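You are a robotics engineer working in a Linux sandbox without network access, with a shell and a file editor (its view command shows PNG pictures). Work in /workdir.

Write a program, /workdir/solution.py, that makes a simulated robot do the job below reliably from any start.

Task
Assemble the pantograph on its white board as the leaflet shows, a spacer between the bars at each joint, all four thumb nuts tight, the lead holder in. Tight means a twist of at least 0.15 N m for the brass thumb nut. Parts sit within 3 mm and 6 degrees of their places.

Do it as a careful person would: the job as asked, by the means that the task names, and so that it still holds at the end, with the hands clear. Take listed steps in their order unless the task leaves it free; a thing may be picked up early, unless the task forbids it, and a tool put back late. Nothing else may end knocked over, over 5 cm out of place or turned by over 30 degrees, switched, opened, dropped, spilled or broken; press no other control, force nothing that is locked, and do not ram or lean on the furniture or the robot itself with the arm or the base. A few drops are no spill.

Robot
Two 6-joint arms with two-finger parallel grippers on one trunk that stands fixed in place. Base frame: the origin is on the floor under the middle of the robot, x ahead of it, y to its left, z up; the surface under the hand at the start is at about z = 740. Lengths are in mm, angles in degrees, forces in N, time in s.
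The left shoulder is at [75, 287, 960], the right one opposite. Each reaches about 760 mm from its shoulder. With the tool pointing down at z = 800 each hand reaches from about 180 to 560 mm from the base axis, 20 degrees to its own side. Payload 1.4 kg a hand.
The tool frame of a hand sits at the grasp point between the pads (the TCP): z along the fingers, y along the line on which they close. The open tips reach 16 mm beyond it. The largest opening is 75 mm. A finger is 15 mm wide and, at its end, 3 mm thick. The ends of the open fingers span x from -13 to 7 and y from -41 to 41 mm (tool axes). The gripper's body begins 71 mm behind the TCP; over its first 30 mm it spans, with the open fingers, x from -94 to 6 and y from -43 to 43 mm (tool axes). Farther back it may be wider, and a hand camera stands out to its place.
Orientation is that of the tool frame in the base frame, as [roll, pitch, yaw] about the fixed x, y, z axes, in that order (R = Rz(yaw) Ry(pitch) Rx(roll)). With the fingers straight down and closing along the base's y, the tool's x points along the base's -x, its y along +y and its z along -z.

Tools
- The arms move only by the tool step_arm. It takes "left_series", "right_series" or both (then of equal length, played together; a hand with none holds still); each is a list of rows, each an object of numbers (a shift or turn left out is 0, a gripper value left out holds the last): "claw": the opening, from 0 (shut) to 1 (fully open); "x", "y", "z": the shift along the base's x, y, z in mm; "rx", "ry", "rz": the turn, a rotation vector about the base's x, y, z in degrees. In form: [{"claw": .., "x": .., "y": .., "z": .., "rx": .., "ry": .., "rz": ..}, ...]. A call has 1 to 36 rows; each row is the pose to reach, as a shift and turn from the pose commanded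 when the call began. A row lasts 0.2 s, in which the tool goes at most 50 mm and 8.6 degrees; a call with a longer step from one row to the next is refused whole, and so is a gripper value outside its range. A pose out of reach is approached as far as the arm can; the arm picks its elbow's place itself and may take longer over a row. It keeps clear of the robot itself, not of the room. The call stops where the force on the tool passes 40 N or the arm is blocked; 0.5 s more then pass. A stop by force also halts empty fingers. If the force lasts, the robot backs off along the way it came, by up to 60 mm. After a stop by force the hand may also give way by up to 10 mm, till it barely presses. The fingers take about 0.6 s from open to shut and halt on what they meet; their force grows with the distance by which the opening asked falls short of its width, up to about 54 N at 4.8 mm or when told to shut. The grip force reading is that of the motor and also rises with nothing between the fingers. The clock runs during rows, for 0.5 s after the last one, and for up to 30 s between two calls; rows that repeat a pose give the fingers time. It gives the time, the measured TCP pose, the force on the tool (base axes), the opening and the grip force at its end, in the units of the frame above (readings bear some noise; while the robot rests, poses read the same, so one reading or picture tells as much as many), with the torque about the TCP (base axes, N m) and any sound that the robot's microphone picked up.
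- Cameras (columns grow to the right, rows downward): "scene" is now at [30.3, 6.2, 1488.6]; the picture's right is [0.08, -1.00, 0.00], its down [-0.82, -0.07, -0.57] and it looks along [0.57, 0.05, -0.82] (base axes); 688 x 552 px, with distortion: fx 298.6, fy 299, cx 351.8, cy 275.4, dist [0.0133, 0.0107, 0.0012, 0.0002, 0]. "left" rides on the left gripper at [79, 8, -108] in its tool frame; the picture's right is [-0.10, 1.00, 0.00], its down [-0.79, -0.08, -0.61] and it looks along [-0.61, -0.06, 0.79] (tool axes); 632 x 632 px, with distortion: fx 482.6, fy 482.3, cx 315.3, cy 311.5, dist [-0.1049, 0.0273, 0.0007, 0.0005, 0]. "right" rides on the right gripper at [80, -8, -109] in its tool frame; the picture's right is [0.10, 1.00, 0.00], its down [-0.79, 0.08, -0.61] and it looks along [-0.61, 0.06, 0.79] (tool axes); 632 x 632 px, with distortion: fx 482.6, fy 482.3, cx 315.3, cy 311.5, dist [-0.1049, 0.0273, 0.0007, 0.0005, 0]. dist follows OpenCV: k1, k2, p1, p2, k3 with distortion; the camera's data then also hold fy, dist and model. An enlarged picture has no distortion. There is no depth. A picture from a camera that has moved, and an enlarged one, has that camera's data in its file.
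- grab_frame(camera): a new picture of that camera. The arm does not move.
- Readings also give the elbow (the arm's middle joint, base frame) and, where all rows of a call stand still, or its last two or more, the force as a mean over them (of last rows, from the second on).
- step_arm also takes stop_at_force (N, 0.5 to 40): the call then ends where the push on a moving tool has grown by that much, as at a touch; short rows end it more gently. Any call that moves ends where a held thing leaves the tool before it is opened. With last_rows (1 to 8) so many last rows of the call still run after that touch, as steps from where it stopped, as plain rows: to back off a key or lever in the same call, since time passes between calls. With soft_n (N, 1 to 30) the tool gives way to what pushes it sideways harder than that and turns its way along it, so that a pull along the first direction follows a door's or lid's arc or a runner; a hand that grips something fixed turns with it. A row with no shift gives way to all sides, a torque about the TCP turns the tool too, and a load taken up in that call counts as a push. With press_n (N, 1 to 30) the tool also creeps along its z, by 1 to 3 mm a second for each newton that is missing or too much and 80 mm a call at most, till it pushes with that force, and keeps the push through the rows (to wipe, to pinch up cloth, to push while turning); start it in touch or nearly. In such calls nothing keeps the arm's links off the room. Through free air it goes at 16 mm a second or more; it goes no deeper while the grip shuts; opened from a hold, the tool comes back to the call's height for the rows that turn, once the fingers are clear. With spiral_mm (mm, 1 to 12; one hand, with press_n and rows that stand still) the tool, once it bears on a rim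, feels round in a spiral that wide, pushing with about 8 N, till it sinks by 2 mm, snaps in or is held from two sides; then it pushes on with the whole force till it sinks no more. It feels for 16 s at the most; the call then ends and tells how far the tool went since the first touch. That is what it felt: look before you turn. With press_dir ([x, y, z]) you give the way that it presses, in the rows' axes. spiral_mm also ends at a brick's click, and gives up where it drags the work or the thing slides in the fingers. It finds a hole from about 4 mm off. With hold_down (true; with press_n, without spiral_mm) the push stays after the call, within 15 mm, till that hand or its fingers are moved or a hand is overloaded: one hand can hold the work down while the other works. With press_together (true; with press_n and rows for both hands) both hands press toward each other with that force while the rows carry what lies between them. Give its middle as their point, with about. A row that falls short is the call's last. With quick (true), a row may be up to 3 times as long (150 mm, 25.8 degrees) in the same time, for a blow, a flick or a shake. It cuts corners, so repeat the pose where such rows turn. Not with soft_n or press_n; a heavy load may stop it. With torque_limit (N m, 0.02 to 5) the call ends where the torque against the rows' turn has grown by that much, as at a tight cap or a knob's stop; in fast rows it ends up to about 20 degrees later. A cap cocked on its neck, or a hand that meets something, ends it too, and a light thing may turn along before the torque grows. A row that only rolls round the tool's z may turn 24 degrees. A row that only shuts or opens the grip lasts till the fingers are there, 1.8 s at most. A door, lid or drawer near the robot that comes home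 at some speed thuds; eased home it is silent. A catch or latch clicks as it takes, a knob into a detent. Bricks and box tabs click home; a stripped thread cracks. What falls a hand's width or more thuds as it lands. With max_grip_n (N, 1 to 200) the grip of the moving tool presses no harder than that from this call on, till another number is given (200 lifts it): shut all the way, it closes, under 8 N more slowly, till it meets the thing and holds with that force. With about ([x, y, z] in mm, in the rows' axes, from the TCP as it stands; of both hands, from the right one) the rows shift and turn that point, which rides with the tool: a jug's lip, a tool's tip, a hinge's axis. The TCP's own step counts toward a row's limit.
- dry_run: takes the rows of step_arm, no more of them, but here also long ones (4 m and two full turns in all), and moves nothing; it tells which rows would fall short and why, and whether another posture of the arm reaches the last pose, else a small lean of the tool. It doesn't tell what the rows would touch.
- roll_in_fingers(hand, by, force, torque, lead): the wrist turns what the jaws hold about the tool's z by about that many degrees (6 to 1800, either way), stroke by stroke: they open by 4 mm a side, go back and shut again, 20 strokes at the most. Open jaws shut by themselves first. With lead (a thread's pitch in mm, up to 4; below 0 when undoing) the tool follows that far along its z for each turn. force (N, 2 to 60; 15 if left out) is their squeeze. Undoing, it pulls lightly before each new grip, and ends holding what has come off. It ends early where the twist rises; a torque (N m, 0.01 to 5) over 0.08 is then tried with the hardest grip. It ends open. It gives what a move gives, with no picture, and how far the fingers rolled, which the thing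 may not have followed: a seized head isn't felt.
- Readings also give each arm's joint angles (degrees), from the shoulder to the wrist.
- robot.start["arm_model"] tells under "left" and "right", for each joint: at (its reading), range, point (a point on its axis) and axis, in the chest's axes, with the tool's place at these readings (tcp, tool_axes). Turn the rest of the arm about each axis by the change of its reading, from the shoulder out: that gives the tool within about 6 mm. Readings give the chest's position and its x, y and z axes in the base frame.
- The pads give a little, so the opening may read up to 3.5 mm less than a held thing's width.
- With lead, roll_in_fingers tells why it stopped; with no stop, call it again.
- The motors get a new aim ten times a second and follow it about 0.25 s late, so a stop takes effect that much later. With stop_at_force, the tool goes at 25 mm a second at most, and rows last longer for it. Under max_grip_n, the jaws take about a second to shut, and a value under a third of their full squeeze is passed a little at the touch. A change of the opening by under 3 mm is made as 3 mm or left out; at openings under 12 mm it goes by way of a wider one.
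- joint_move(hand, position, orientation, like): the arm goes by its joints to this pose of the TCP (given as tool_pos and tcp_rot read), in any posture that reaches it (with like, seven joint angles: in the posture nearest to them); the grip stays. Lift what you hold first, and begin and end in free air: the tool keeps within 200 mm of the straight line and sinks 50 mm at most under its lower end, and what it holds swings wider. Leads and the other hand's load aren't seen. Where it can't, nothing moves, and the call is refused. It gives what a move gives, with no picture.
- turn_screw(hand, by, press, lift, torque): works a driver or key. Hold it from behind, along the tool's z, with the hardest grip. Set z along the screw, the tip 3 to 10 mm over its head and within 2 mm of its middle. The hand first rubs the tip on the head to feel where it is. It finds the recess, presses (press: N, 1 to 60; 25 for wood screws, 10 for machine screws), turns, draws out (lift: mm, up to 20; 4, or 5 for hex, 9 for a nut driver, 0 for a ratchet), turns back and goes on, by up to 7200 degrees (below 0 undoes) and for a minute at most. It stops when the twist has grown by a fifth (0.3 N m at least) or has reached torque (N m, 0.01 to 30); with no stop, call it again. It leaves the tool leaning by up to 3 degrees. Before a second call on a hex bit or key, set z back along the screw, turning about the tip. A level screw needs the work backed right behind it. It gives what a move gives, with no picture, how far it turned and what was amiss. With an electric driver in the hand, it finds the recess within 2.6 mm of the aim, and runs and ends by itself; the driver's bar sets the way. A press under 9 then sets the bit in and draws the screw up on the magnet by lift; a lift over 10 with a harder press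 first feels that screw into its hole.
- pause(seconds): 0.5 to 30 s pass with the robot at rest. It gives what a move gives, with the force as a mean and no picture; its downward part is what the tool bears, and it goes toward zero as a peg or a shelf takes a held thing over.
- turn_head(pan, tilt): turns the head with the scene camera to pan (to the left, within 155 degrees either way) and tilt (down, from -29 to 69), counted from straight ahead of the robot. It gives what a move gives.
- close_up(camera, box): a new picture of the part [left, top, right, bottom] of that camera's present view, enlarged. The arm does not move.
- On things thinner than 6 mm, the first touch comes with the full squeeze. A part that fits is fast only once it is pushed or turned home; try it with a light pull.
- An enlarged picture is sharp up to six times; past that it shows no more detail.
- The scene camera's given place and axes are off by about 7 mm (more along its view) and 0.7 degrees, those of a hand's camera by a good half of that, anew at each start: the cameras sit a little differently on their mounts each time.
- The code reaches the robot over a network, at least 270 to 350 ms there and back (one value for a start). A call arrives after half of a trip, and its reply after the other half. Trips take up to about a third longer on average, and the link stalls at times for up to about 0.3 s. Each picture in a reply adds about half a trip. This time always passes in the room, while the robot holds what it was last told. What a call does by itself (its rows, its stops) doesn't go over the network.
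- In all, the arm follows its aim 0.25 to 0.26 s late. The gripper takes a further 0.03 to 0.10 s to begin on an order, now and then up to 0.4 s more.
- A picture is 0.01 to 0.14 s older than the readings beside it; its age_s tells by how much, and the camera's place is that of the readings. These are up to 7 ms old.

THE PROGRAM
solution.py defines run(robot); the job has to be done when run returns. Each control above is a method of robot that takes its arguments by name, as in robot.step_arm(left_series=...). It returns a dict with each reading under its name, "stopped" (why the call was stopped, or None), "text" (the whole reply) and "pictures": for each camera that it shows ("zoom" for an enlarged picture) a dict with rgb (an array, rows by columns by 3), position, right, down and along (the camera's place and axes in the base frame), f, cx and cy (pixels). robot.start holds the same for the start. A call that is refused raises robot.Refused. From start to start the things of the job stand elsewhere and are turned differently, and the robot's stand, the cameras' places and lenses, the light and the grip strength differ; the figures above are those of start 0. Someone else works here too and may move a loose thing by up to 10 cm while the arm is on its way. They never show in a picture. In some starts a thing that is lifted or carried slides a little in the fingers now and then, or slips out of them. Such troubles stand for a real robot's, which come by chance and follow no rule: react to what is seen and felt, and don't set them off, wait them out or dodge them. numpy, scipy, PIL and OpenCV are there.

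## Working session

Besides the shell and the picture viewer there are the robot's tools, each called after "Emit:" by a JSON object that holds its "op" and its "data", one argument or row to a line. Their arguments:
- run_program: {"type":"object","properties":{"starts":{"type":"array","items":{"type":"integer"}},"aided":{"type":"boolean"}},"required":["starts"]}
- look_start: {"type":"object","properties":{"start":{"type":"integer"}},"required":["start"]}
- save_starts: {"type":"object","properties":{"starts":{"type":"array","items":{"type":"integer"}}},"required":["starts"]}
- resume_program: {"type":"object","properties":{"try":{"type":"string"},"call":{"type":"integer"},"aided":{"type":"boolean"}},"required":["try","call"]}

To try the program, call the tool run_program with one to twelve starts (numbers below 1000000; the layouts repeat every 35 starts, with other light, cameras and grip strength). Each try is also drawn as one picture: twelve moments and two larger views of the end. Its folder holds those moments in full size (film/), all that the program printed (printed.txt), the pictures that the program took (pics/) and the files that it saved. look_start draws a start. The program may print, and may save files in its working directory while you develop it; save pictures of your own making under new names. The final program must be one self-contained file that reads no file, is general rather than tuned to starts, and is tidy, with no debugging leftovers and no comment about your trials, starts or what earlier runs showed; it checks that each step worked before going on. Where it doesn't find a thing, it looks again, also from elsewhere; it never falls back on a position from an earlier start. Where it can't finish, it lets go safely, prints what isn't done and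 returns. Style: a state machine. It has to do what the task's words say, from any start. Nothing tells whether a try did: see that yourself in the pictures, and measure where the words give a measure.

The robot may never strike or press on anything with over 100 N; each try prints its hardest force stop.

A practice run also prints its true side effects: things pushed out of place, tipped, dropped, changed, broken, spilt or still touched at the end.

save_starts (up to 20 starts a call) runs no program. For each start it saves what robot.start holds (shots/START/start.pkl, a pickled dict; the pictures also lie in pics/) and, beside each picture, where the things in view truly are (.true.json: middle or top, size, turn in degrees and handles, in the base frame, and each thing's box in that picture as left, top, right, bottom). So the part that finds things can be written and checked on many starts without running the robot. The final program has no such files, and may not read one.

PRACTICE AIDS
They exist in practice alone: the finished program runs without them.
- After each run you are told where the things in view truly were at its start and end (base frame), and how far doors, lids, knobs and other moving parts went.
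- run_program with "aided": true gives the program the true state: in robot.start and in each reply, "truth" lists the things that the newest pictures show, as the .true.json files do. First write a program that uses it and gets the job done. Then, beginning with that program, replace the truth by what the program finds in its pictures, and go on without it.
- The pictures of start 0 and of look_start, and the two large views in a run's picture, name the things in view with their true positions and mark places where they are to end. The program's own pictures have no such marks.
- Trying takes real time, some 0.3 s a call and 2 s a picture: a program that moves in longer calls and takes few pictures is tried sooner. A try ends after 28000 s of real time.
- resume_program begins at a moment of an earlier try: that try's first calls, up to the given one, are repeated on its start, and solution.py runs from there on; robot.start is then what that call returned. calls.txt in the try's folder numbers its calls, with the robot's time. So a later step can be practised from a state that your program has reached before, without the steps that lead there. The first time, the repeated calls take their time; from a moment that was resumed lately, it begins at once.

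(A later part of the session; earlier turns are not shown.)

```bash
cd /workdir; cat src/job.py
```

```text
# ---------------------------------------------------------------- the job

RUNNING_TORQUE, TIGHT_TORQUE = 0.1, 0.2
BRISK, SLOW = 1.7, 0.25


class State(Enum):
    SURVEY = auto()
    CALIBRATE = auto()
    CHOOSE = auto()
    SEEK = auto()
    FETCH = auto()
    CARRY = auto()
    LAY_DOWN = auto()
    INSERT = auto()
    CHECK = auto()
    RUN_DOWN = auto()
    TIGHTEN = auto()
    RECOVER = auto()
    FINISH = auto()
    DONE = auto()


class Job:
    """The state machine. Each state is the method of its name, which returns the next state."""

    PATIENCE, HOVER = 14, 3.0
    NUDGES = ((0, 0), (0, 0), (1.2, 0), (-1.2, 0), (0, 1), (0, -1), (2.3, 0), (-2.3, 0), (1.2, 1), (-1.2, -1), (1.2, -1), (-1.2, 1))

    def __init__(self, robot):
        self.robot, self.scene, self.arms = robot, Scene(robot), [Arm(robot, hand) for hand in SIDE]
        self.state, self.arm, self.troubles = State.SURVEY, self.arms[0], 0
        self.route = self.grasp = self.origin = self.destination = self.nut = self.stroke = None

    def run(self):
        while self.state is not State.DONE:
            checkpoint(self)  # DEV
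            try:
                self.state = getattr(self, self.state.name.lower())()
            except (Trouble, self.robot.Refused) as trouble:
                print(f"{self.state.name.lower()}: {trouble}")
                log("TROUBLE", self.state.name, trouble)  # DEV
                self.troubles += 1
                self.state = State.RECOVER if self.troubles < self.PATIENCE + 3 else State.DONE
        for goal in self.open_goals():
            print(f"not done: {goal.name}")

    def open_goals(self):
        done = [part.goal for part in self.scene.parts if part.kind is not NUT or part.tight]
        return [goal for goal in GOALS if goal not in done]

    def use(self, arm):
        """Makes room for an arm, or for the head's view."""
        for other in self.arms:
            if other is not arm:
                other.park(self.scene.skyline())
        self.arm = arm or self.arm

    def clear(self):
        """Lifts the hand in use over everything."""
        self.arm.travel(self.arm.target, self.scene.skyline())

    def let_go(self):
        self.arm.load = None
        self.arm.grip(self.grasp.width + PLAY)

    # The states.

    def survey(self):
        self.use(None)
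        if self.scene.board is None:
            self.robot.turn_head(pan=(0, 8, -8)[self.troubles % 3], tilt=(56, 50)[self.troubles % 2])
        self.scene.survey()
        return State.CHOOSE if all(arm.samples for arm in self.arms) else State.CALIBRATE

    def calibrate(self):
        for arm in self.arms:
            self.use(arm)
            calibrate(self.scene, arm)
        self.use(None)
        if norm(difference(self.scene.find_board(self.scene.overview()), self.scene.board)) > 2:
            self.arm.samples = []
            raise Trouble("the board has been moved")
        return State.CHOOSE

    def choose(self):
        """Picks a part for the leaflet's present step, putting off those that are hard to get at."""
        scene, goals = self.scene, self.open_goals()
        if not goals:
            return State.FINISH
        if any(part.goal in goals for part in scene.parts):
            return State.RUN_DOWN
        step = next(step for step in STEPS if goals[0] in step)
        for daring, goal in itertools.product((False, True), [goal for goal in step if goal in goals]):
            routes = [Route(scene, self.arms, part, goal, daring) for part in scene.loose(goal.kind) if part.pose is not None]
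            for self.route in sorted(routes, key=lambda route: route.pick(search=False)[0] + route.part.failures):
                if np.isfinite(self.route.pick()[0]):
                    return State.FETCH
        return State.SEEK

    def seek(self):
        """Looks from the hands at parts that seem out of reach, and over the table for those that the head does not see."""
        scene, kind = self.scene, self.open_goals()[0].kind
        middle, missing = np.mean([T[:3, 3] for T in scene.mats.values()], 0), len(scene.missing())
        for part in scene.loose(kind):
            if part.pose is not None:
                view, part.pose = self.look_at(part.centre), None
                scene.discover([view], self.arm.hand, kind)
        for y, x in itertools.product((-300, -120, -470, 60, 240, 420), (90, -70)):
            if len(scene.missing()) >= missing and any(part.kind is kind for part in scene.missing()):
                scene.discover([self.look_at(middle + [x, y, 0])], self.arm.hand, kind)
        if len(scene.missing()) >= missing:
            raise Trouble(f"no {kind.name} is to be found that can be taken to its place")
        return State.CHOOSE

    def look_at(self, point):
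        """A picture of a point from the nearer hand, from a side that changes with each trouble."""
        arm, steps = min(self.arms, key=lambda arm: norm(point - ARM_BASE[arm.hand])), np.arange(20)
        bearing = arm.bearing(point) + 25 * ((self.troubles + 1) % 3 - 1)
        trials = flat(*point, bearing) @ pose(tool_rot(0, 2.0 * steps), stack(-50 - 8 * steps, 0, 130))
        self.use(arm)
        arm.travel(trials[(arm.margin(trials) > 5).argmax()], self.scene.skyline(), FULL_OPENING)
        view = arm.look()
        self.scene.note_grey(arm.hand, view)
        overlay(view, self.scene.bodies())  # DEV
        return view

    def fetch(self):
        scene, route, part = self.scene, self.route, self.route.part
        cost, arm, self.grasp = route.pick()
        log("FETCH", route.goal.name, arm.hand, "cost", cost, "at", part.centre, "lean", 180 - tilt(self.grasp.at(part.pose)), "width", self.grasp.width, "skew", self.grasp.skew, "slack", route.slack, "roll", self.grasp.at(part.pose)[2, 1])  # DEV
        if np.isinf(cost):
            return State.CHOOSE
        self.use(arm)
        arm.travel(self.grasp.at(part.pose), scene.skyline(), self.grasp.width + PLAY)
        seen = sight_loose(scene, arm, part)
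        if seen is None or (norm(difference(seen, part.pose).reshape(2, 3)) > [7, 12]).any():
            return self.lost(part, seen)
        tool = self.grasp.at(seen)
        if not route.allows(arm, raised(tool, part.centre[2] - apply(seen, part.kind.centre)[2]), self.grasp.width):
            return self.lost(part, seen)
        arm.move(raised(tool, arm.target[2, 3] - tool[2, 3]))
        arm.settle(tool, 1.3)
        if route.relief.clearance(self.grasp.at(part.pose), *gripper_points(self.grasp.width)[2]) < 2.0 and part.kind.size[2] < 5:
            arm.lift(-3.5, 10.0)
            arm.lift(arm.pose[2, 3] - arm.target[2, 3] + 1.0)
        self.origin = arm.target
        arm.grip(0.0)
        log("gripped", arm.gap, difference(arm.pose, tool))  # DEV
        if not max(self.grasp.width - 4.5, 1.5) < arm.gap < self.grasp.width + 3.5:
            part.failures += 1
            self.let_go()
            raise Trouble(f"the fingers missed the {part.kind.name}")
        slip = apply(inv(tool), arm.pose[:3, 3]) * [1, 0, 1]
        arm.load, part.pose = Body(part.kind.shape, pose(p=-slip) @ inv(self.grasp.tool)), None
        self.clear()
        sight_load(arm, part.kind)
        return State.CARRY

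    def lost(self, part, seen):
        """Deals with a part that is not as it was thought to lie."""
        scene, arm = self.scene, self.arm
        part.failures += 1
        scene.doubted.append(part.body)
        part.pose = seen
        if seen is None:
            arm.travel(raised(arm.target, 60), scene.skyline(), FULL_OPENING)
            scene.discover([arm.look()], arm.hand, part.kind)
        if part.pose is None or part.failures > 5:
            raise Trouble(f"the {part.kind.name} is not where it was")
        return State.CHOOSE

    def carry(self):
        """Takes the part over the place that suits the way it is held, and chooses anew if it has slid on the way."""
        arm = self.arm
        for _ in range(3):
            self.destination, is_goal = self.route.place(arm, self.grasp.width)
            log("CARRY", is_goal, apply(self.destination, self.route.part.kind.centre), "lean", 180 - tilt(self.destination @ inv(arm.load.pose)))  # DEV
            arm.travel(self.destination @ inv(arm.load.pose), self.scene.skyline())
            if not sight_load(arm, self.route.part.kind):
                break
        return State.INSERT if is_goal else State.LAY_DOWN

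    def lay_down(self):
        arm, tool = self.arm, self.destination @ inv(self.arm.load.pose)
        arm.move(raised(tool, arm.target[2, 3] - tool[2, 3]))
        arm.move(raised(tool, 6.0))
        arm.lift(-9.0, 15.0)
        arm.relax()
        self.let_go()
        self.route.part.pose = self.destination
        self.clear()
        return State.FETCH

    def insert(self):
        """Lowers the part onto its seat; where it meets something, it backs off, looks and tries beside."""
        scene, arm, goal, part = self.scene, self.arm, self.route.goal, self.route.part
        place, edge = raised(inv(scene.board) @ self.destination, -goal.drop), goal.depth
        with contextlib.suppress(Dropped):
            for nudge in self.NUDGES:
                edge = self.sink(self.line_up(place, nudge, edge), edge)
                if edge is None:
                    break
                sight_load(arm, goal.kind)
            else:
                part.failures += 1
                raise Trouble(f"the {goal.kind.name} does not go in")
            arm.lift(-goal.press, 15.0)
            log("  pressed", difference(arm.carried.pose, scene.board @ place), status(arm))  # DEV
            arm.relax()
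        self.let_go()
        part.pose, part.goal = raised(scene.board @ goal.seat, goal.drop * (goal.kind is NUT)), goal
        self.clear()
        return State.CHECK

    def line_up(self, place, nudge, edge):
        """Holds the part just above an edge, by what the camera shows. Returns the seat's pose as last seen."""
        arm, goal = self.arm, self.route.goal
        leeway = 2.5 if edge < goal.depth - 3 else np.inf
        for look in range(6):
            seat = sight_board(self.scene, arm) @ place
            wanted = shifted(seat, turn(2, arm.bearing(seat[:3, 3])) @ [*nudge, edge + self.HOVER])
            miss = apply(arm.carried.pose, goal.kind.ends) - apply(wanted, goal.kind.ends)
            log("  line", nudge, edge, miss.round(1).tolist(), difference(arm.carried.pose, wanted)[3:])  # DEV
            if norm(miss[:, :2]).max() < 0.6 + 0.1 * look and np.abs(miss[:, 2]).max() < 1.5:
                break
            change = difference(wanted, arm.carried.pose) * min(1.0, leeway / norm(miss).max()) * (0.85 if look else 1.0)
            arm.approach(displaced(arm.target @ arm.load.pose, change) @ inv(arm.load.pose))
        return seat

    def sink(self, seat, edge):
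        """Lowers the part past an edge in steps. Returns the height at which it meets something, or None."""
        arm, goal, height = self.arm, self.route.goal, edge + self.HOVER
        for lower in np.linspace(edge, goal.drop, math.ceil((edge - goal.drop) / 8) + 1)[1:]:
            arm.lift(lower - height, 15.0)
            if goal.kind.long:
                sight_load(arm, goal.kind)
            reached, height = (apply(arm.carried.pose, goal.kind.ends) - apply(seat, goal.kind.ends))[:, 2].max(), lower
            log("  step", lower, "over", reached - lower, "off", difference(arm.carried.pose, seat), status(arm))  # DEV
            if reached > lower + 3.2:
                arm.lift(reached + self.HOVER - lower)
                return min(reached, goal.depth)
        return None

    def check(self):
        """Makes sure that the part just let go sits in its place."""
        scene, arm, part = self.scene, self.arm, self.route.part
        for attempt in range(2):
            if attempt:
                arm.travel(raised(arm.target, 30), scene.skyline(), FULL_OPENING)
            board = sight_board(scene, arm) if attempt else scene.board
            seen = sight_mounted(scene, arm, part)
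            seen = None if seen is None else scene.board @ inv(board) @ seen
            if seen is not None and part.fits(seen):
                self.troubles = 0
                return State.CHOOSE
        part.goal, part.pose = None, seen
        part.failures += 1
        raise Trouble(f"the {part.kind.name} does not sit in its place")

    def run_down(self):
        """Turns a nut down its stud in long, brisk strokes till it binds."""
        scene, self.nut = self.scene, next(part for part in self.scene.parts if part.kind is NUT and part.goal and not part.tight)
        arm, self.stroke = plan_strokes(scene, self.arms, self.nut, self.arm)
        log("TIGHTEN", self.nut.goal.name, arm.hand, len(self.stroke), 180 - tilt(self.stroke[0]))  # DEV
        middle = self.stroke[len(self.stroke) // 2]
        self.use(arm)
        arm.travel(self.nut.pose @ middle, scene.skyline(), NUT_WIDTH + PLAY)
        sight_board(scene, arm)
        arm.move(self.nut.pose @ middle)
        while not self.twist_nut(0, len(self.stroke), RUNNING_TORQUE, BRISK if self.nut.turned < 4.9 * 360 else 1.0):
            pass
        return State.TIGHTEN

    def tighten(self):
        """Twists the nut in short, slow strokes till it has held the full torque twice running."""
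        nut, first, held = self.nut, max(len(self.stroke) // 2 - 4, 0), 0
        while held < 2:
            before = nut.turned
            stopped = self.twist_nut(first, first + 9, TIGHT_TORQUE, SLOW)
            held = held + 1 if stopped and (nut.turned - before < 20 or not held) else 0
        self.reach_back(len(self.stroke) // 2, None)
        nut.pose = self.scene.board @ nut.goal.seat
        self.clear()
        seen = sight_mounted(self.scene, self.arm, nut)
        if seen is None or not nut.fits(seen):
            raise Trouble("the nut binds above its seat")
        nut.tight, self.troubles = True, 0
        return State.CHOOSE

    def reach_back(self, index, gap):
        """Lets the nut go, turns the hand round it to a pose of the stroke and goes to an opening there."""
        arm, tools = self.arm, self.nut.pose @ self.stroke
        at = norm(difference(tools, arm.pose)[:, 3:]).argmin()
        here = pose(arm.pose[:3, :3], tools[at, :3, 3])
        path = np.r_[here[None], tools[np.linspace(at, index, abs(at - index) + 1).round().astype(int)]]
        opened = [here, *eased(path, arm.paces(path) / BRISK), path[-1]]
        arm.play([here, *opened, path[-1]], [None, *[NUT_WIDTH + PLAY - 2] * len(opened), gap], quick=True)

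    def twist_nut(self, first, last, torque, haste):
        """Turns the nut through a part of the stroke, bearing down on it. Tells whether that met the torque."""
        arm, nut = self.arm, self.nut
        if nut.turned > 360 * (nut.goal.drop + 3):
            nut.turned -= 360
            raise Trouble("the nut turns without binding")
        self.reach_back(first, 0.0)
        if abs(arm.gap - NUT_WIDTH + 1.5) > 3:
            raise Trouble("the fingers missed the nut")
        start, path = arm.pose, raised(nut.pose, -5.0) @ self.stroke[first:last]
        stopped = arm.play([path[0], *eased(path, arm.paces(path) / haste)], torque_limit=torque, quick=haste > 1)
        nut.turned += (20 - heading((arm.pose @ inv(start))[:3, 0])) % 360 - 20
        nut.pose = raised(self.scene.board @ nut.goal.seat, max(nut.goal.drop - nut.turned / 360, 0.0))
        log("  stroke", nut.turned, stopped, status(arm), difference(arm.pose, arm.target))  # DEV
        return stopped

    def recover(self):
        """Frees the hand, putting back what it still holds, and then looks at the scene anew."""
        arm = self.arm
        if arm.load and arm.gap > 1.5:
            self.clear()
            arm.travel(self.origin, self.scene.skyline())
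            arm.move(self.origin, 40.0)
        if arm.load:
            self.let_go()
        elif arm.gap < NUT_WIDTH + 3 and not arm.parked:
            arm.relax()
            arm.grip(arm.gap + PLAY)
        return State.SURVEY if self.troubles < self.PATIENCE else State.FINISH

    def finish(self):
        self.use(None)
        return State.DONE


def run(robot):
    robot = spy(robot)  # DEV
    return resume(robot).run()  # DEV
    Job(robot).run()
```

```bash
cd /workdir; cat src/geometry.py src/arm.py
```

```text
"""Assembles the pantograph: pivots, lower bars, spacers, upper bars, thumb nuts, lead holder.

Things are found by fitting models of their edges to the pictures. The white board is the
reference for all places, and each arm is calibrated against it. Lengths are in mm, angles
in degrees; a pose is a 4 x 4 matrix, and most helpers also take stacks of them.
"""
import contextlib
import functools
import itertools
import math
from dataclasses import dataclass, field, replace
from enum import Enum, auto

import cv2
import numpy as np
from scipy.spatial import ConvexHull
from scipy.spatial.transform import Rotation
from scipy.stats.qmc import Halton


# ---------------------------------------------------------------- poses

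IDENTITY = np.eye(3)
EX, EY, EZ = IDENTITY


def norm(vectors):
    return np.sqrt(np.einsum("...i,...i", vectors, vectors))


def unit(vectors):
    return vectors / (norm(vectors)[..., None] + 1e-12)


def stack(*columns):
    return np.stack(np.broadcast_arrays(*columns), -1).astype(float)


def turn(axis, angle):
    """The rotation about a coordinate axis (0, 1 or 2)."""
    c, s = np.cos(np.radians(angle)), np.sin(np.radians(angle))
    R = np.tile(IDENTITY, np.shape(angle) + (1, 1))
    i, j = (axis + 1) % 3, (axis + 2) % 3
    R[..., i, i], R[..., i, j], R[..., j, i], R[..., j, j] = c, -s, s, c
    return R


def rot(vector):
    matrices = Rotation.from_rotvec(np.radians(vector).reshape(-1, 3)).as_matrix()
    return matrices.reshape(np.shape(vector) + (3,))


def rotvec(R):
    return np.degrees(Rotation.from_matrix(R.reshape(-1, 3, 3)).as_rotvec()).reshape(R.shape[:-1])


def pose(R=IDENTITY, p=(0, 0, 0)):
    T = np.zeros(np.broadcast_shapes(np.shape(R)[:-2], np.shape(p)[:-1]) + (4, 4))
    T[..., :3, :3], T[..., :3, 3], T[..., 3, 3] = R, p, 1.0
    return T


def flat(x, y, z, yaw=0.0):
    return pose(turn(2, yaw), stack(x, y, z))


def inv(T):
    R = T[..., :3, :3].swapaxes(-1, -2)
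    return pose(R, -(R @ T[..., :3, 3:])[..., 0])


def apply(T, points):
    """The points as carried by a pose, or by each pose of a stack."""
    carried = T[..., :3, :3].reshape(-1, 3) @ np.reshape(points, (-1, 3)).T + T[..., :3, 3].reshape(-1, 1)
    return np.moveaxis(carried.reshape(T.shape[:-2] + (3,) + np.shape(points)[:-1]), T.ndim - 2, -1)


def shifted(T, shift):
    return pose(T[..., :3, :3], T[..., :3, 3] + shift)


def raised(T, height):
    return shifted(T, stack(0, 0, height))


def difference(a, b):
    """The shift and the rotation vector that take pose b to pose a."""
    turned = rotvec(a[..., :3, :3] @ b[..., :3, :3].swapaxes(-1, -2))
    return np.concatenate([a[..., :3, 3] - b[..., :3, 3], turned], -1)


def displaced(T, change):
    return pose(rot(change[..., 3:]) @ T[..., :3, :3], T[..., :3, 3] + change[..., :3])


def twist(frame, vector):
    """The motion by a shift and a rotation vector that are given in a frame."""
    return frame @ pose(rot(vector[..., 3:]), vector[..., :3]) @ inv(frame)


def heading(vector):
    return np.degrees(np.arctan2(vector[..., 1], vector[..., 0]))


def tilt(T):
    return np.degrees(np.arccos(np.clip(T[..., 2, 2], -1, 1)))


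def tool_rot(yaw, pitch):
    """Fingers down and the camera behind them, then leaning back by pitch and heading along yaw."""
    return turn(2, yaw) @ turn(1, 180.0 - np.asarray(pitch))


def combinations(*values):
    return np.array(list(itertools.product(*values)), float)


def grid(*ranges):
    """All combinations of the values -half ... half in steps, for pairs (half, step); 0 stands for none."""
    return combinations(*[np.arange(-(r[0] // r[1]), r[0] // r[1] + 1) * r[1] if r else [0] for r in ranges])


# ---------------------------------------------------------------- kinematics

SIDE = {"left": 1.0, "right": -1.0}
ARM_BASE = {hand: np.array([60.0, 300.0 * side, 960.0]) for hand, side in SIDE.items()}
JOINT_LOW = np.array([-145.0, -85.0, 22.0, -86.5, 4.0, -116.0])
JOINT_HIGH = np.array([170.0, 115.0, 172.0, 86.5, 176.0, 116.0])
SHOULDER, UPPER_ARM, FOREARM, FOREARM_BEND, WRIST_LINK = 20.0, 264.0, 252.24, 13.76, 74.0
WRIST_IN_TOOL = np.array([-44.0, 0.0, -166.3])


def link_angles(q):
    """How far the upper arm, the forearm and the wrist link lean from the vertical, in radians."""
    return np.radians([q[..., 1], q[..., 1] + q[..., 2] - FOREARM_BEND, q[..., 1] + q[..., 2] + q[..., 3]])


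def forward(hand, q):
    """The tool's pose for six joint angles."""
    side, (a, b, c) = SIDE[hand], link_angles(q)
    wrist = stack(SHOULDER + UPPER_ARM * np.sin(a) + FOREARM * np.sin(b) + WRIST_LINK * np.sin(c), 0,
                  UPPER_ARM * np.cos(a) + FOREARM * np.cos(b) + WRIST_LINK * np.cos(c))
    R = turn(1, np.degrees(c)) @ turn(0, -side * (q[..., 4] - 90)) @ turn(2, -side * q[..., 5])
    return pose(turn(2, -side * q[..., 0]), ARM_BASE[hand]) @ pose(R, wrist - R @ WRIST_IN_TOOL)


def inverse(hand, T):
    """The joint angles for a pose, elbow up; out of reach, the arm is stretched toward it."""
    side, wrist = SIDE[hand], apply(T, WRIST_IN_TOOL) - ARM_BASE[hand]
    R = turn(2, -heading(wrist)) @ T[..., :3, :3]
    lean = np.arctan2(R[..., 0, 2], R[..., 2, 2]) % (2 * np.pi)
    swing, roll = np.arcsin(np.clip(-R[..., 1, 2], -1, 1)), np.arctan2(R[..., 1, 0], R[..., 1, 1])
    out = norm(wrist[..., :2]) - SHOULDER - WRIST_LINK * np.sin(lean)
    up = wrist[..., 2] - WRIST_LINK * np.cos(lean)
    bend = np.arccos(np.clip((out ** 2 + up ** 2 - UPPER_ARM ** 2 - FOREARM ** 2) / (2 * UPPER_ARM * FOREARM), -1, 1))
    rise = np.arctan2(out, up) - np.arctan2(FOREARM * np.sin(bend), UPPER_ARM + FOREARM * np.cos(bend))
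    q = np.degrees(stack(-side * np.radians(heading(wrist)), rise, bend, lean - rise - bend, -side * swing, -side * roll))
    return q + [0, 0, FOREARM_BEND, -FOREARM_BEND, 90, 0]


def gravity_loads(hand, q):
    """Rough torques (N m) that the arm's own weight puts on its joints."""
    (a, b, c), swing = link_angles(q), np.radians(q[..., 4] - 90)
    wrist = (0.8 + 0.52 * np.cos(swing)) * np.sin(c)
    elbow = wrist + 4.9 * np.sin(b)
    return stack(0, elbow + 7.9 * np.sin(a), elbow, wrist, 0.52 * np.sin(swing) * np.cos(c), 0)
# ---------------------------------------------------------------- the arms

# How an arm differs from its readings: its base's pose, its joints' zeros, their sag under load, its tool's pose.
ERROR_MEAN = np.r_[0, 0, 0, 0, -1.4, 0, np.zeros(6), 0, 0.04, 0.1, 0.2, 0.2, 0, np.zeros(6)]
ERROR_SIGMA = np.r_[9, 9, 5, 0.7, 0.7, 1, 1, 1.5, 1.5, 3, 3, 4, 1e-3, 0.04, 0.1, 0.3, 0.4, 1e-3, 1, 1, 1, 0.4, 0.4, 0.4]
ROW_TIME, MOST_ROWS, JOINT_SPEEDS = 0.2, 36, np.array([20.0, 14.0, 20.0, 20.0, 40.0, 40.0])


def eased(path, durations):
    """Rows along a path whose steps take at least those numbers of rows, easing in and out."""
    steps, marks = difference(path[1:], path[:-1]), np.r_[0, np.cumsum(durations + 1e-6)]
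    count = math.ceil(marks[-1]) + (2 if marks[-1] > 2 else 0)
    pace = np.minimum(np.minimum(np.arange(1, count + 1), np.arange(count, 0, -1)), 3)
    places = np.interp(marks[-1] * np.cumsum(pace) / pace.sum(), marks, np.arange(len(marks)))
    index = np.minimum(places.astype(int), len(steps) - 1)
    return displaced(path[index], steps[index] * (places - index)[:, None])


class Dropped(Trouble):
    """The part is no longer between the fingers."""


class Arm:
    """One arm. All poses given to it and by it are true ones; it learns how they differ from its readings."""

    def __init__(self, robot, hand):
        self.robot, self.hand, self.side = robot, hand, SIDE[hand]
        self.note(robot.start)
        self.aim, self.lens = self.read, View.of(robot.start["pictures"][hand])
        self.told_mount = self.mount = inv(self.read) @ self.lens.camera
        self.error, self.samples, self.parked = ERROR_MEAN, [], False
        self.load = None

    # Its model.

    def ends(self, error):
        return twist(pose(p=ARM_BASE[self.hand]), error[:6]), twist(pose(), error[18:])

    def actual(self, q, error):
        base, tool = self.ends(error)
        return base @ forward(self.hand, q + error[6:12] + error[12:18] * gravity_loads(self.hand, q)) @ tool

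    def joints(self, T):
        base, tool = self.ends(self.error)
        q = bent = inverse(self.hand, inv(base) @ T @ inv(tool)) - self.error[6:12]
        for _ in range(2):
            q = bent - self.error[12:18] * gravity_loads(self.hand, q)
        return q

    def margin(self, T):
        """How many degrees its joints have to spare at a pose; below 0 it is out of reach."""
        q = self.joints(T)
        return np.minimum(q - JOINT_LOW, JOINT_HIGH - q).min(-1)

    def bearing(self, point):
        return heading(point - ARM_BASE[self.hand])

    @property
    def pose(self):
        return self.actual(inverse(self.hand, self.read), self.error)

    @property
    def target(self):
        return self.actual(inverse(self.hand, self.aim), self.error)

    @property
    def carried(self):
        return Body(self.load.shape, self.pose @ self.load.pose)

    def learn(self, measured, spread):
        """Adds a measurement of its present pose to the calibration and solves that anew."""
        self.samples.append((inverse(self.hand, self.read), measured, 1 / np.hypot([0.8, 0.8, 0.45, 0.14, 0.14, 0.14], spread)))
        q, true, weight = map(np.array, zip(*self.samples))
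        prior = np.diag(ERROR_SIGMA ** -2.0)
        for _ in range(3):
            here = self.actual(q, self.error)
            miss = difference(true, here)
            trust = weight / np.sqrt(1 + norm(miss * weight)[:, None] ** 2 / 30) if len(q) > 4 else weight
            J = np.column_stack([(difference(self.actual(q, self.error + nudge), here) * trust).ravel() / 0.01
                                 for nudge in 0.01 * np.eye(len(prior))])
            self.error = self.error + np.linalg.solve(J.T @ J + prior, J.T @ (miss * trust).ravel() - prior @ (self.error - ERROR_MEAN))

    # Its motions.

    def note(self, reply):
        roll, pitch, yaw = reply[self.hand + "_tcp_rot"]
        self.read = pose(turn(2, yaw) @ turn(1, pitch) @ turn(0, roll), reply[self.hand + "_tool_pos"])
        self.gap = reply[self.hand + "_finger_gap"]

    def play(self, poses, gap=None, **options):
        """Runs poses as rows, with one opening or one for each. Returns whether a torque limit ended them."""
        reads = forward(self.hand, np.clip(self.joints(np.array(poses)), JOINT_LOW, JOINT_HIGH))
        claws = [{} if g is None else {"claw": min(g / FULL_OPENING, 1.0)} for g in np.broadcast_to(gap, len(reads))]
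        pending, longest = list(zip(reads, claws)), np.array([45.0, 8.3]) * (3 if options.get("quick") else 1)
        self.parked = False
        while pending:
            rows, last = [], self.aim
            while pending and len(rows) < MOST_ROWS:
                change, claw = difference(pending[0][0], last), pending[0][1]
                count = math.ceil(max(norm(change.reshape(2, 3)) / longest))
                last = displaced(last, change / count) if count > 1 else pending.pop(0)[0]
                rows.append(dict(zip(("x", "y", "z", "rx", "ry", "rz"), difference(last, self.aim).tolist()), **claw))
            reply = self.robot.step_arm(**{self.hand + "_series": rows}, **options)
            self.note(reply)
            stopped = reply["stopped"]
            self.aim = self.read if stopped or "out of reach" in reply["text"] else last
            if stopped and "torque" in stopped:
                return True
            if stopped and "left the tool" in stopped:
                self.load = None
                raise Dropped("the part slipped out of the fingers")
            if stopped:
                raise Trouble(f"the {self.hand} arm was stopped: {stopped}")
        return False

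    def follow(self, path, speed, gap=None):
        """Goes along a path at up to that many millimetres a second."""
        steps = difference(path[1:], path[:-1])
        self.play([*eased(path, np.maximum(norm(steps[:, :3]) / (ROW_TIME * speed), norm(steps[:, 3:]) / 7.0)), path[-1]], gap)

    def paces(self, path):
        """How many rows each step of a path takes if no joint is to turn faster than it can follow closely."""
        by_joints = (np.abs(np.diff(self.joints(path), axis=0)) / (ROW_TIME * JOINT_SPEEDS)).max(1)
        return np.maximum(by_joints, norm(difference(path[1:], path[:-1])[:, 3:]) / 8.0)

    def move(self, T, speed=70.0, gap=None):
        self.follow(np.array([self.target, T]), speed, gap)

    def lift(self, height, speed=70.0):
        self.move(raised(self.target, height), speed)

    def grip(self, gap):
        self.play([self.target], gap)

    def relax(self):
        """Takes back a downward push, so that the hand does not drop when it lets go."""
        self.lift(max(self.pose[2, 3] - self.target[2, 3], 0.0))

    def settle(self, T, tolerance):
        """Goes to a pose and corrects its aim till it is within a tolerance of it."""
        self.move(T)
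        for _ in range(3):
            miss = difference(self.pose, T)
            if norm(miss[:2]) < tolerance and abs(miss[2]) < 1.5:
                break
            log("   settle", miss)  # DEV
            self.play([displaced(self.target, -0.7 * np.clip(miss, -3, 3))] * 2)

    def approach(self, T):
        """Comes to a pose from above and from its left, so that friction and backlash always act alike."""
        above = raised(T, max(self.target[2, 3] - T[2, 3], 3.5))
        beside = shifted(above, turn(2, self.bearing(T[:3, 3])) @ EY * 4.0)
        descent = np.array([above, T])
        self.play([beside, beside, above, *eased(descent, (above - T)[2:3, 3] / 12.0), T])

    def travel(self, T, relief, gap=None, margin=14.0):
        """Goes by its joints to a pose, or so far above it that the gripper and its load clear the relief."""
        start, end = self.joints(self.target), np.clip(self.joints(T), JOINT_LOW, JOINT_HIGH)
        path = self.actual(np.linspace(start, end, 50), self.error)
        points = [points for points, _ in gripper_points(round(max(self.gap, gap or 0)))]
        points += [apply(self.load.pose, self.load.shape.skin)] if self.load else []
        heights = path[:, 2, 3] + margin - relief.clearance(path, np.concatenate(points), 20)
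        heights = np.maximum(heights, np.linspace(path[0, 2, 3], path[-1, 2, 3], 50))
        path[:, 2, 3] = np.minimum(np.maximum.accumulate(heights), np.maximum.accumulate(heights[::-1])[::-1])
        self.follow(np.r_[self.target[None], path], 150.0, gap)

    def park(self, relief):
        """Goes out to its own side, clear of the other arm and of the head's view."""
        if not self.parked:
            self.travel(pose(tool_rot(62 * self.side, 10), [180, 525 * self.side, 975]), relief)
            self.parked = True

    # Its camera.

    def look(self, point=None, span=None):
        """A picture from the hand's camera, enlarged to a span round a point if one is given."""
        self.lens.camera = self.pose @ self.mount
        view = take_picture(self.robot, self.hand, self.lens, point, span)
        self.read = view.camera @ inv(self.told_mount)
        view.camera, view.covers = self.pose @ self.mount, [Body(finger_solids(round(self.gap)), self.pose, 1.0)]
        return view

    def find_mount(self):
        """Measures where the camera sits from its view of the fingertips at two openings."""
        shots = []
        for gap in (FULL_OPENING, 20.0):
            self.play([self.target] * 4, gap)
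            view = self.look(apply(self.pose, [5, 0, 3]), gap + 50)
            view.camera, view.covers = self.told_mount, ()
            shots.append((view, [Body(finger_outline(self.gap), pose())]))
        fit = align(shots, pose(self.told_mount[:3, :3], [FINGER_NEAR, 0, 10]), [5, 5, 5, 0.4, 0.4, 0.4],
                    grid((9, 0.5), (9, 0.5), (9, 2.25), 0, 0, 0), 2.5)
        log(self.hand, "mount", fit.vector, fit.support, fit.count)  # DEV
        for k, (view, bodies) in enumerate(shots):  # DEV
            overlay(view, moved(bodies, fit.motion), name=f"mount{k}")  # DEV
        if fit.support < 0.5:
            raise Trouble(f"the {self.hand} fingertips are not to be seen")
        self.mount = inv(fit.motion) @ self.told_mount
```

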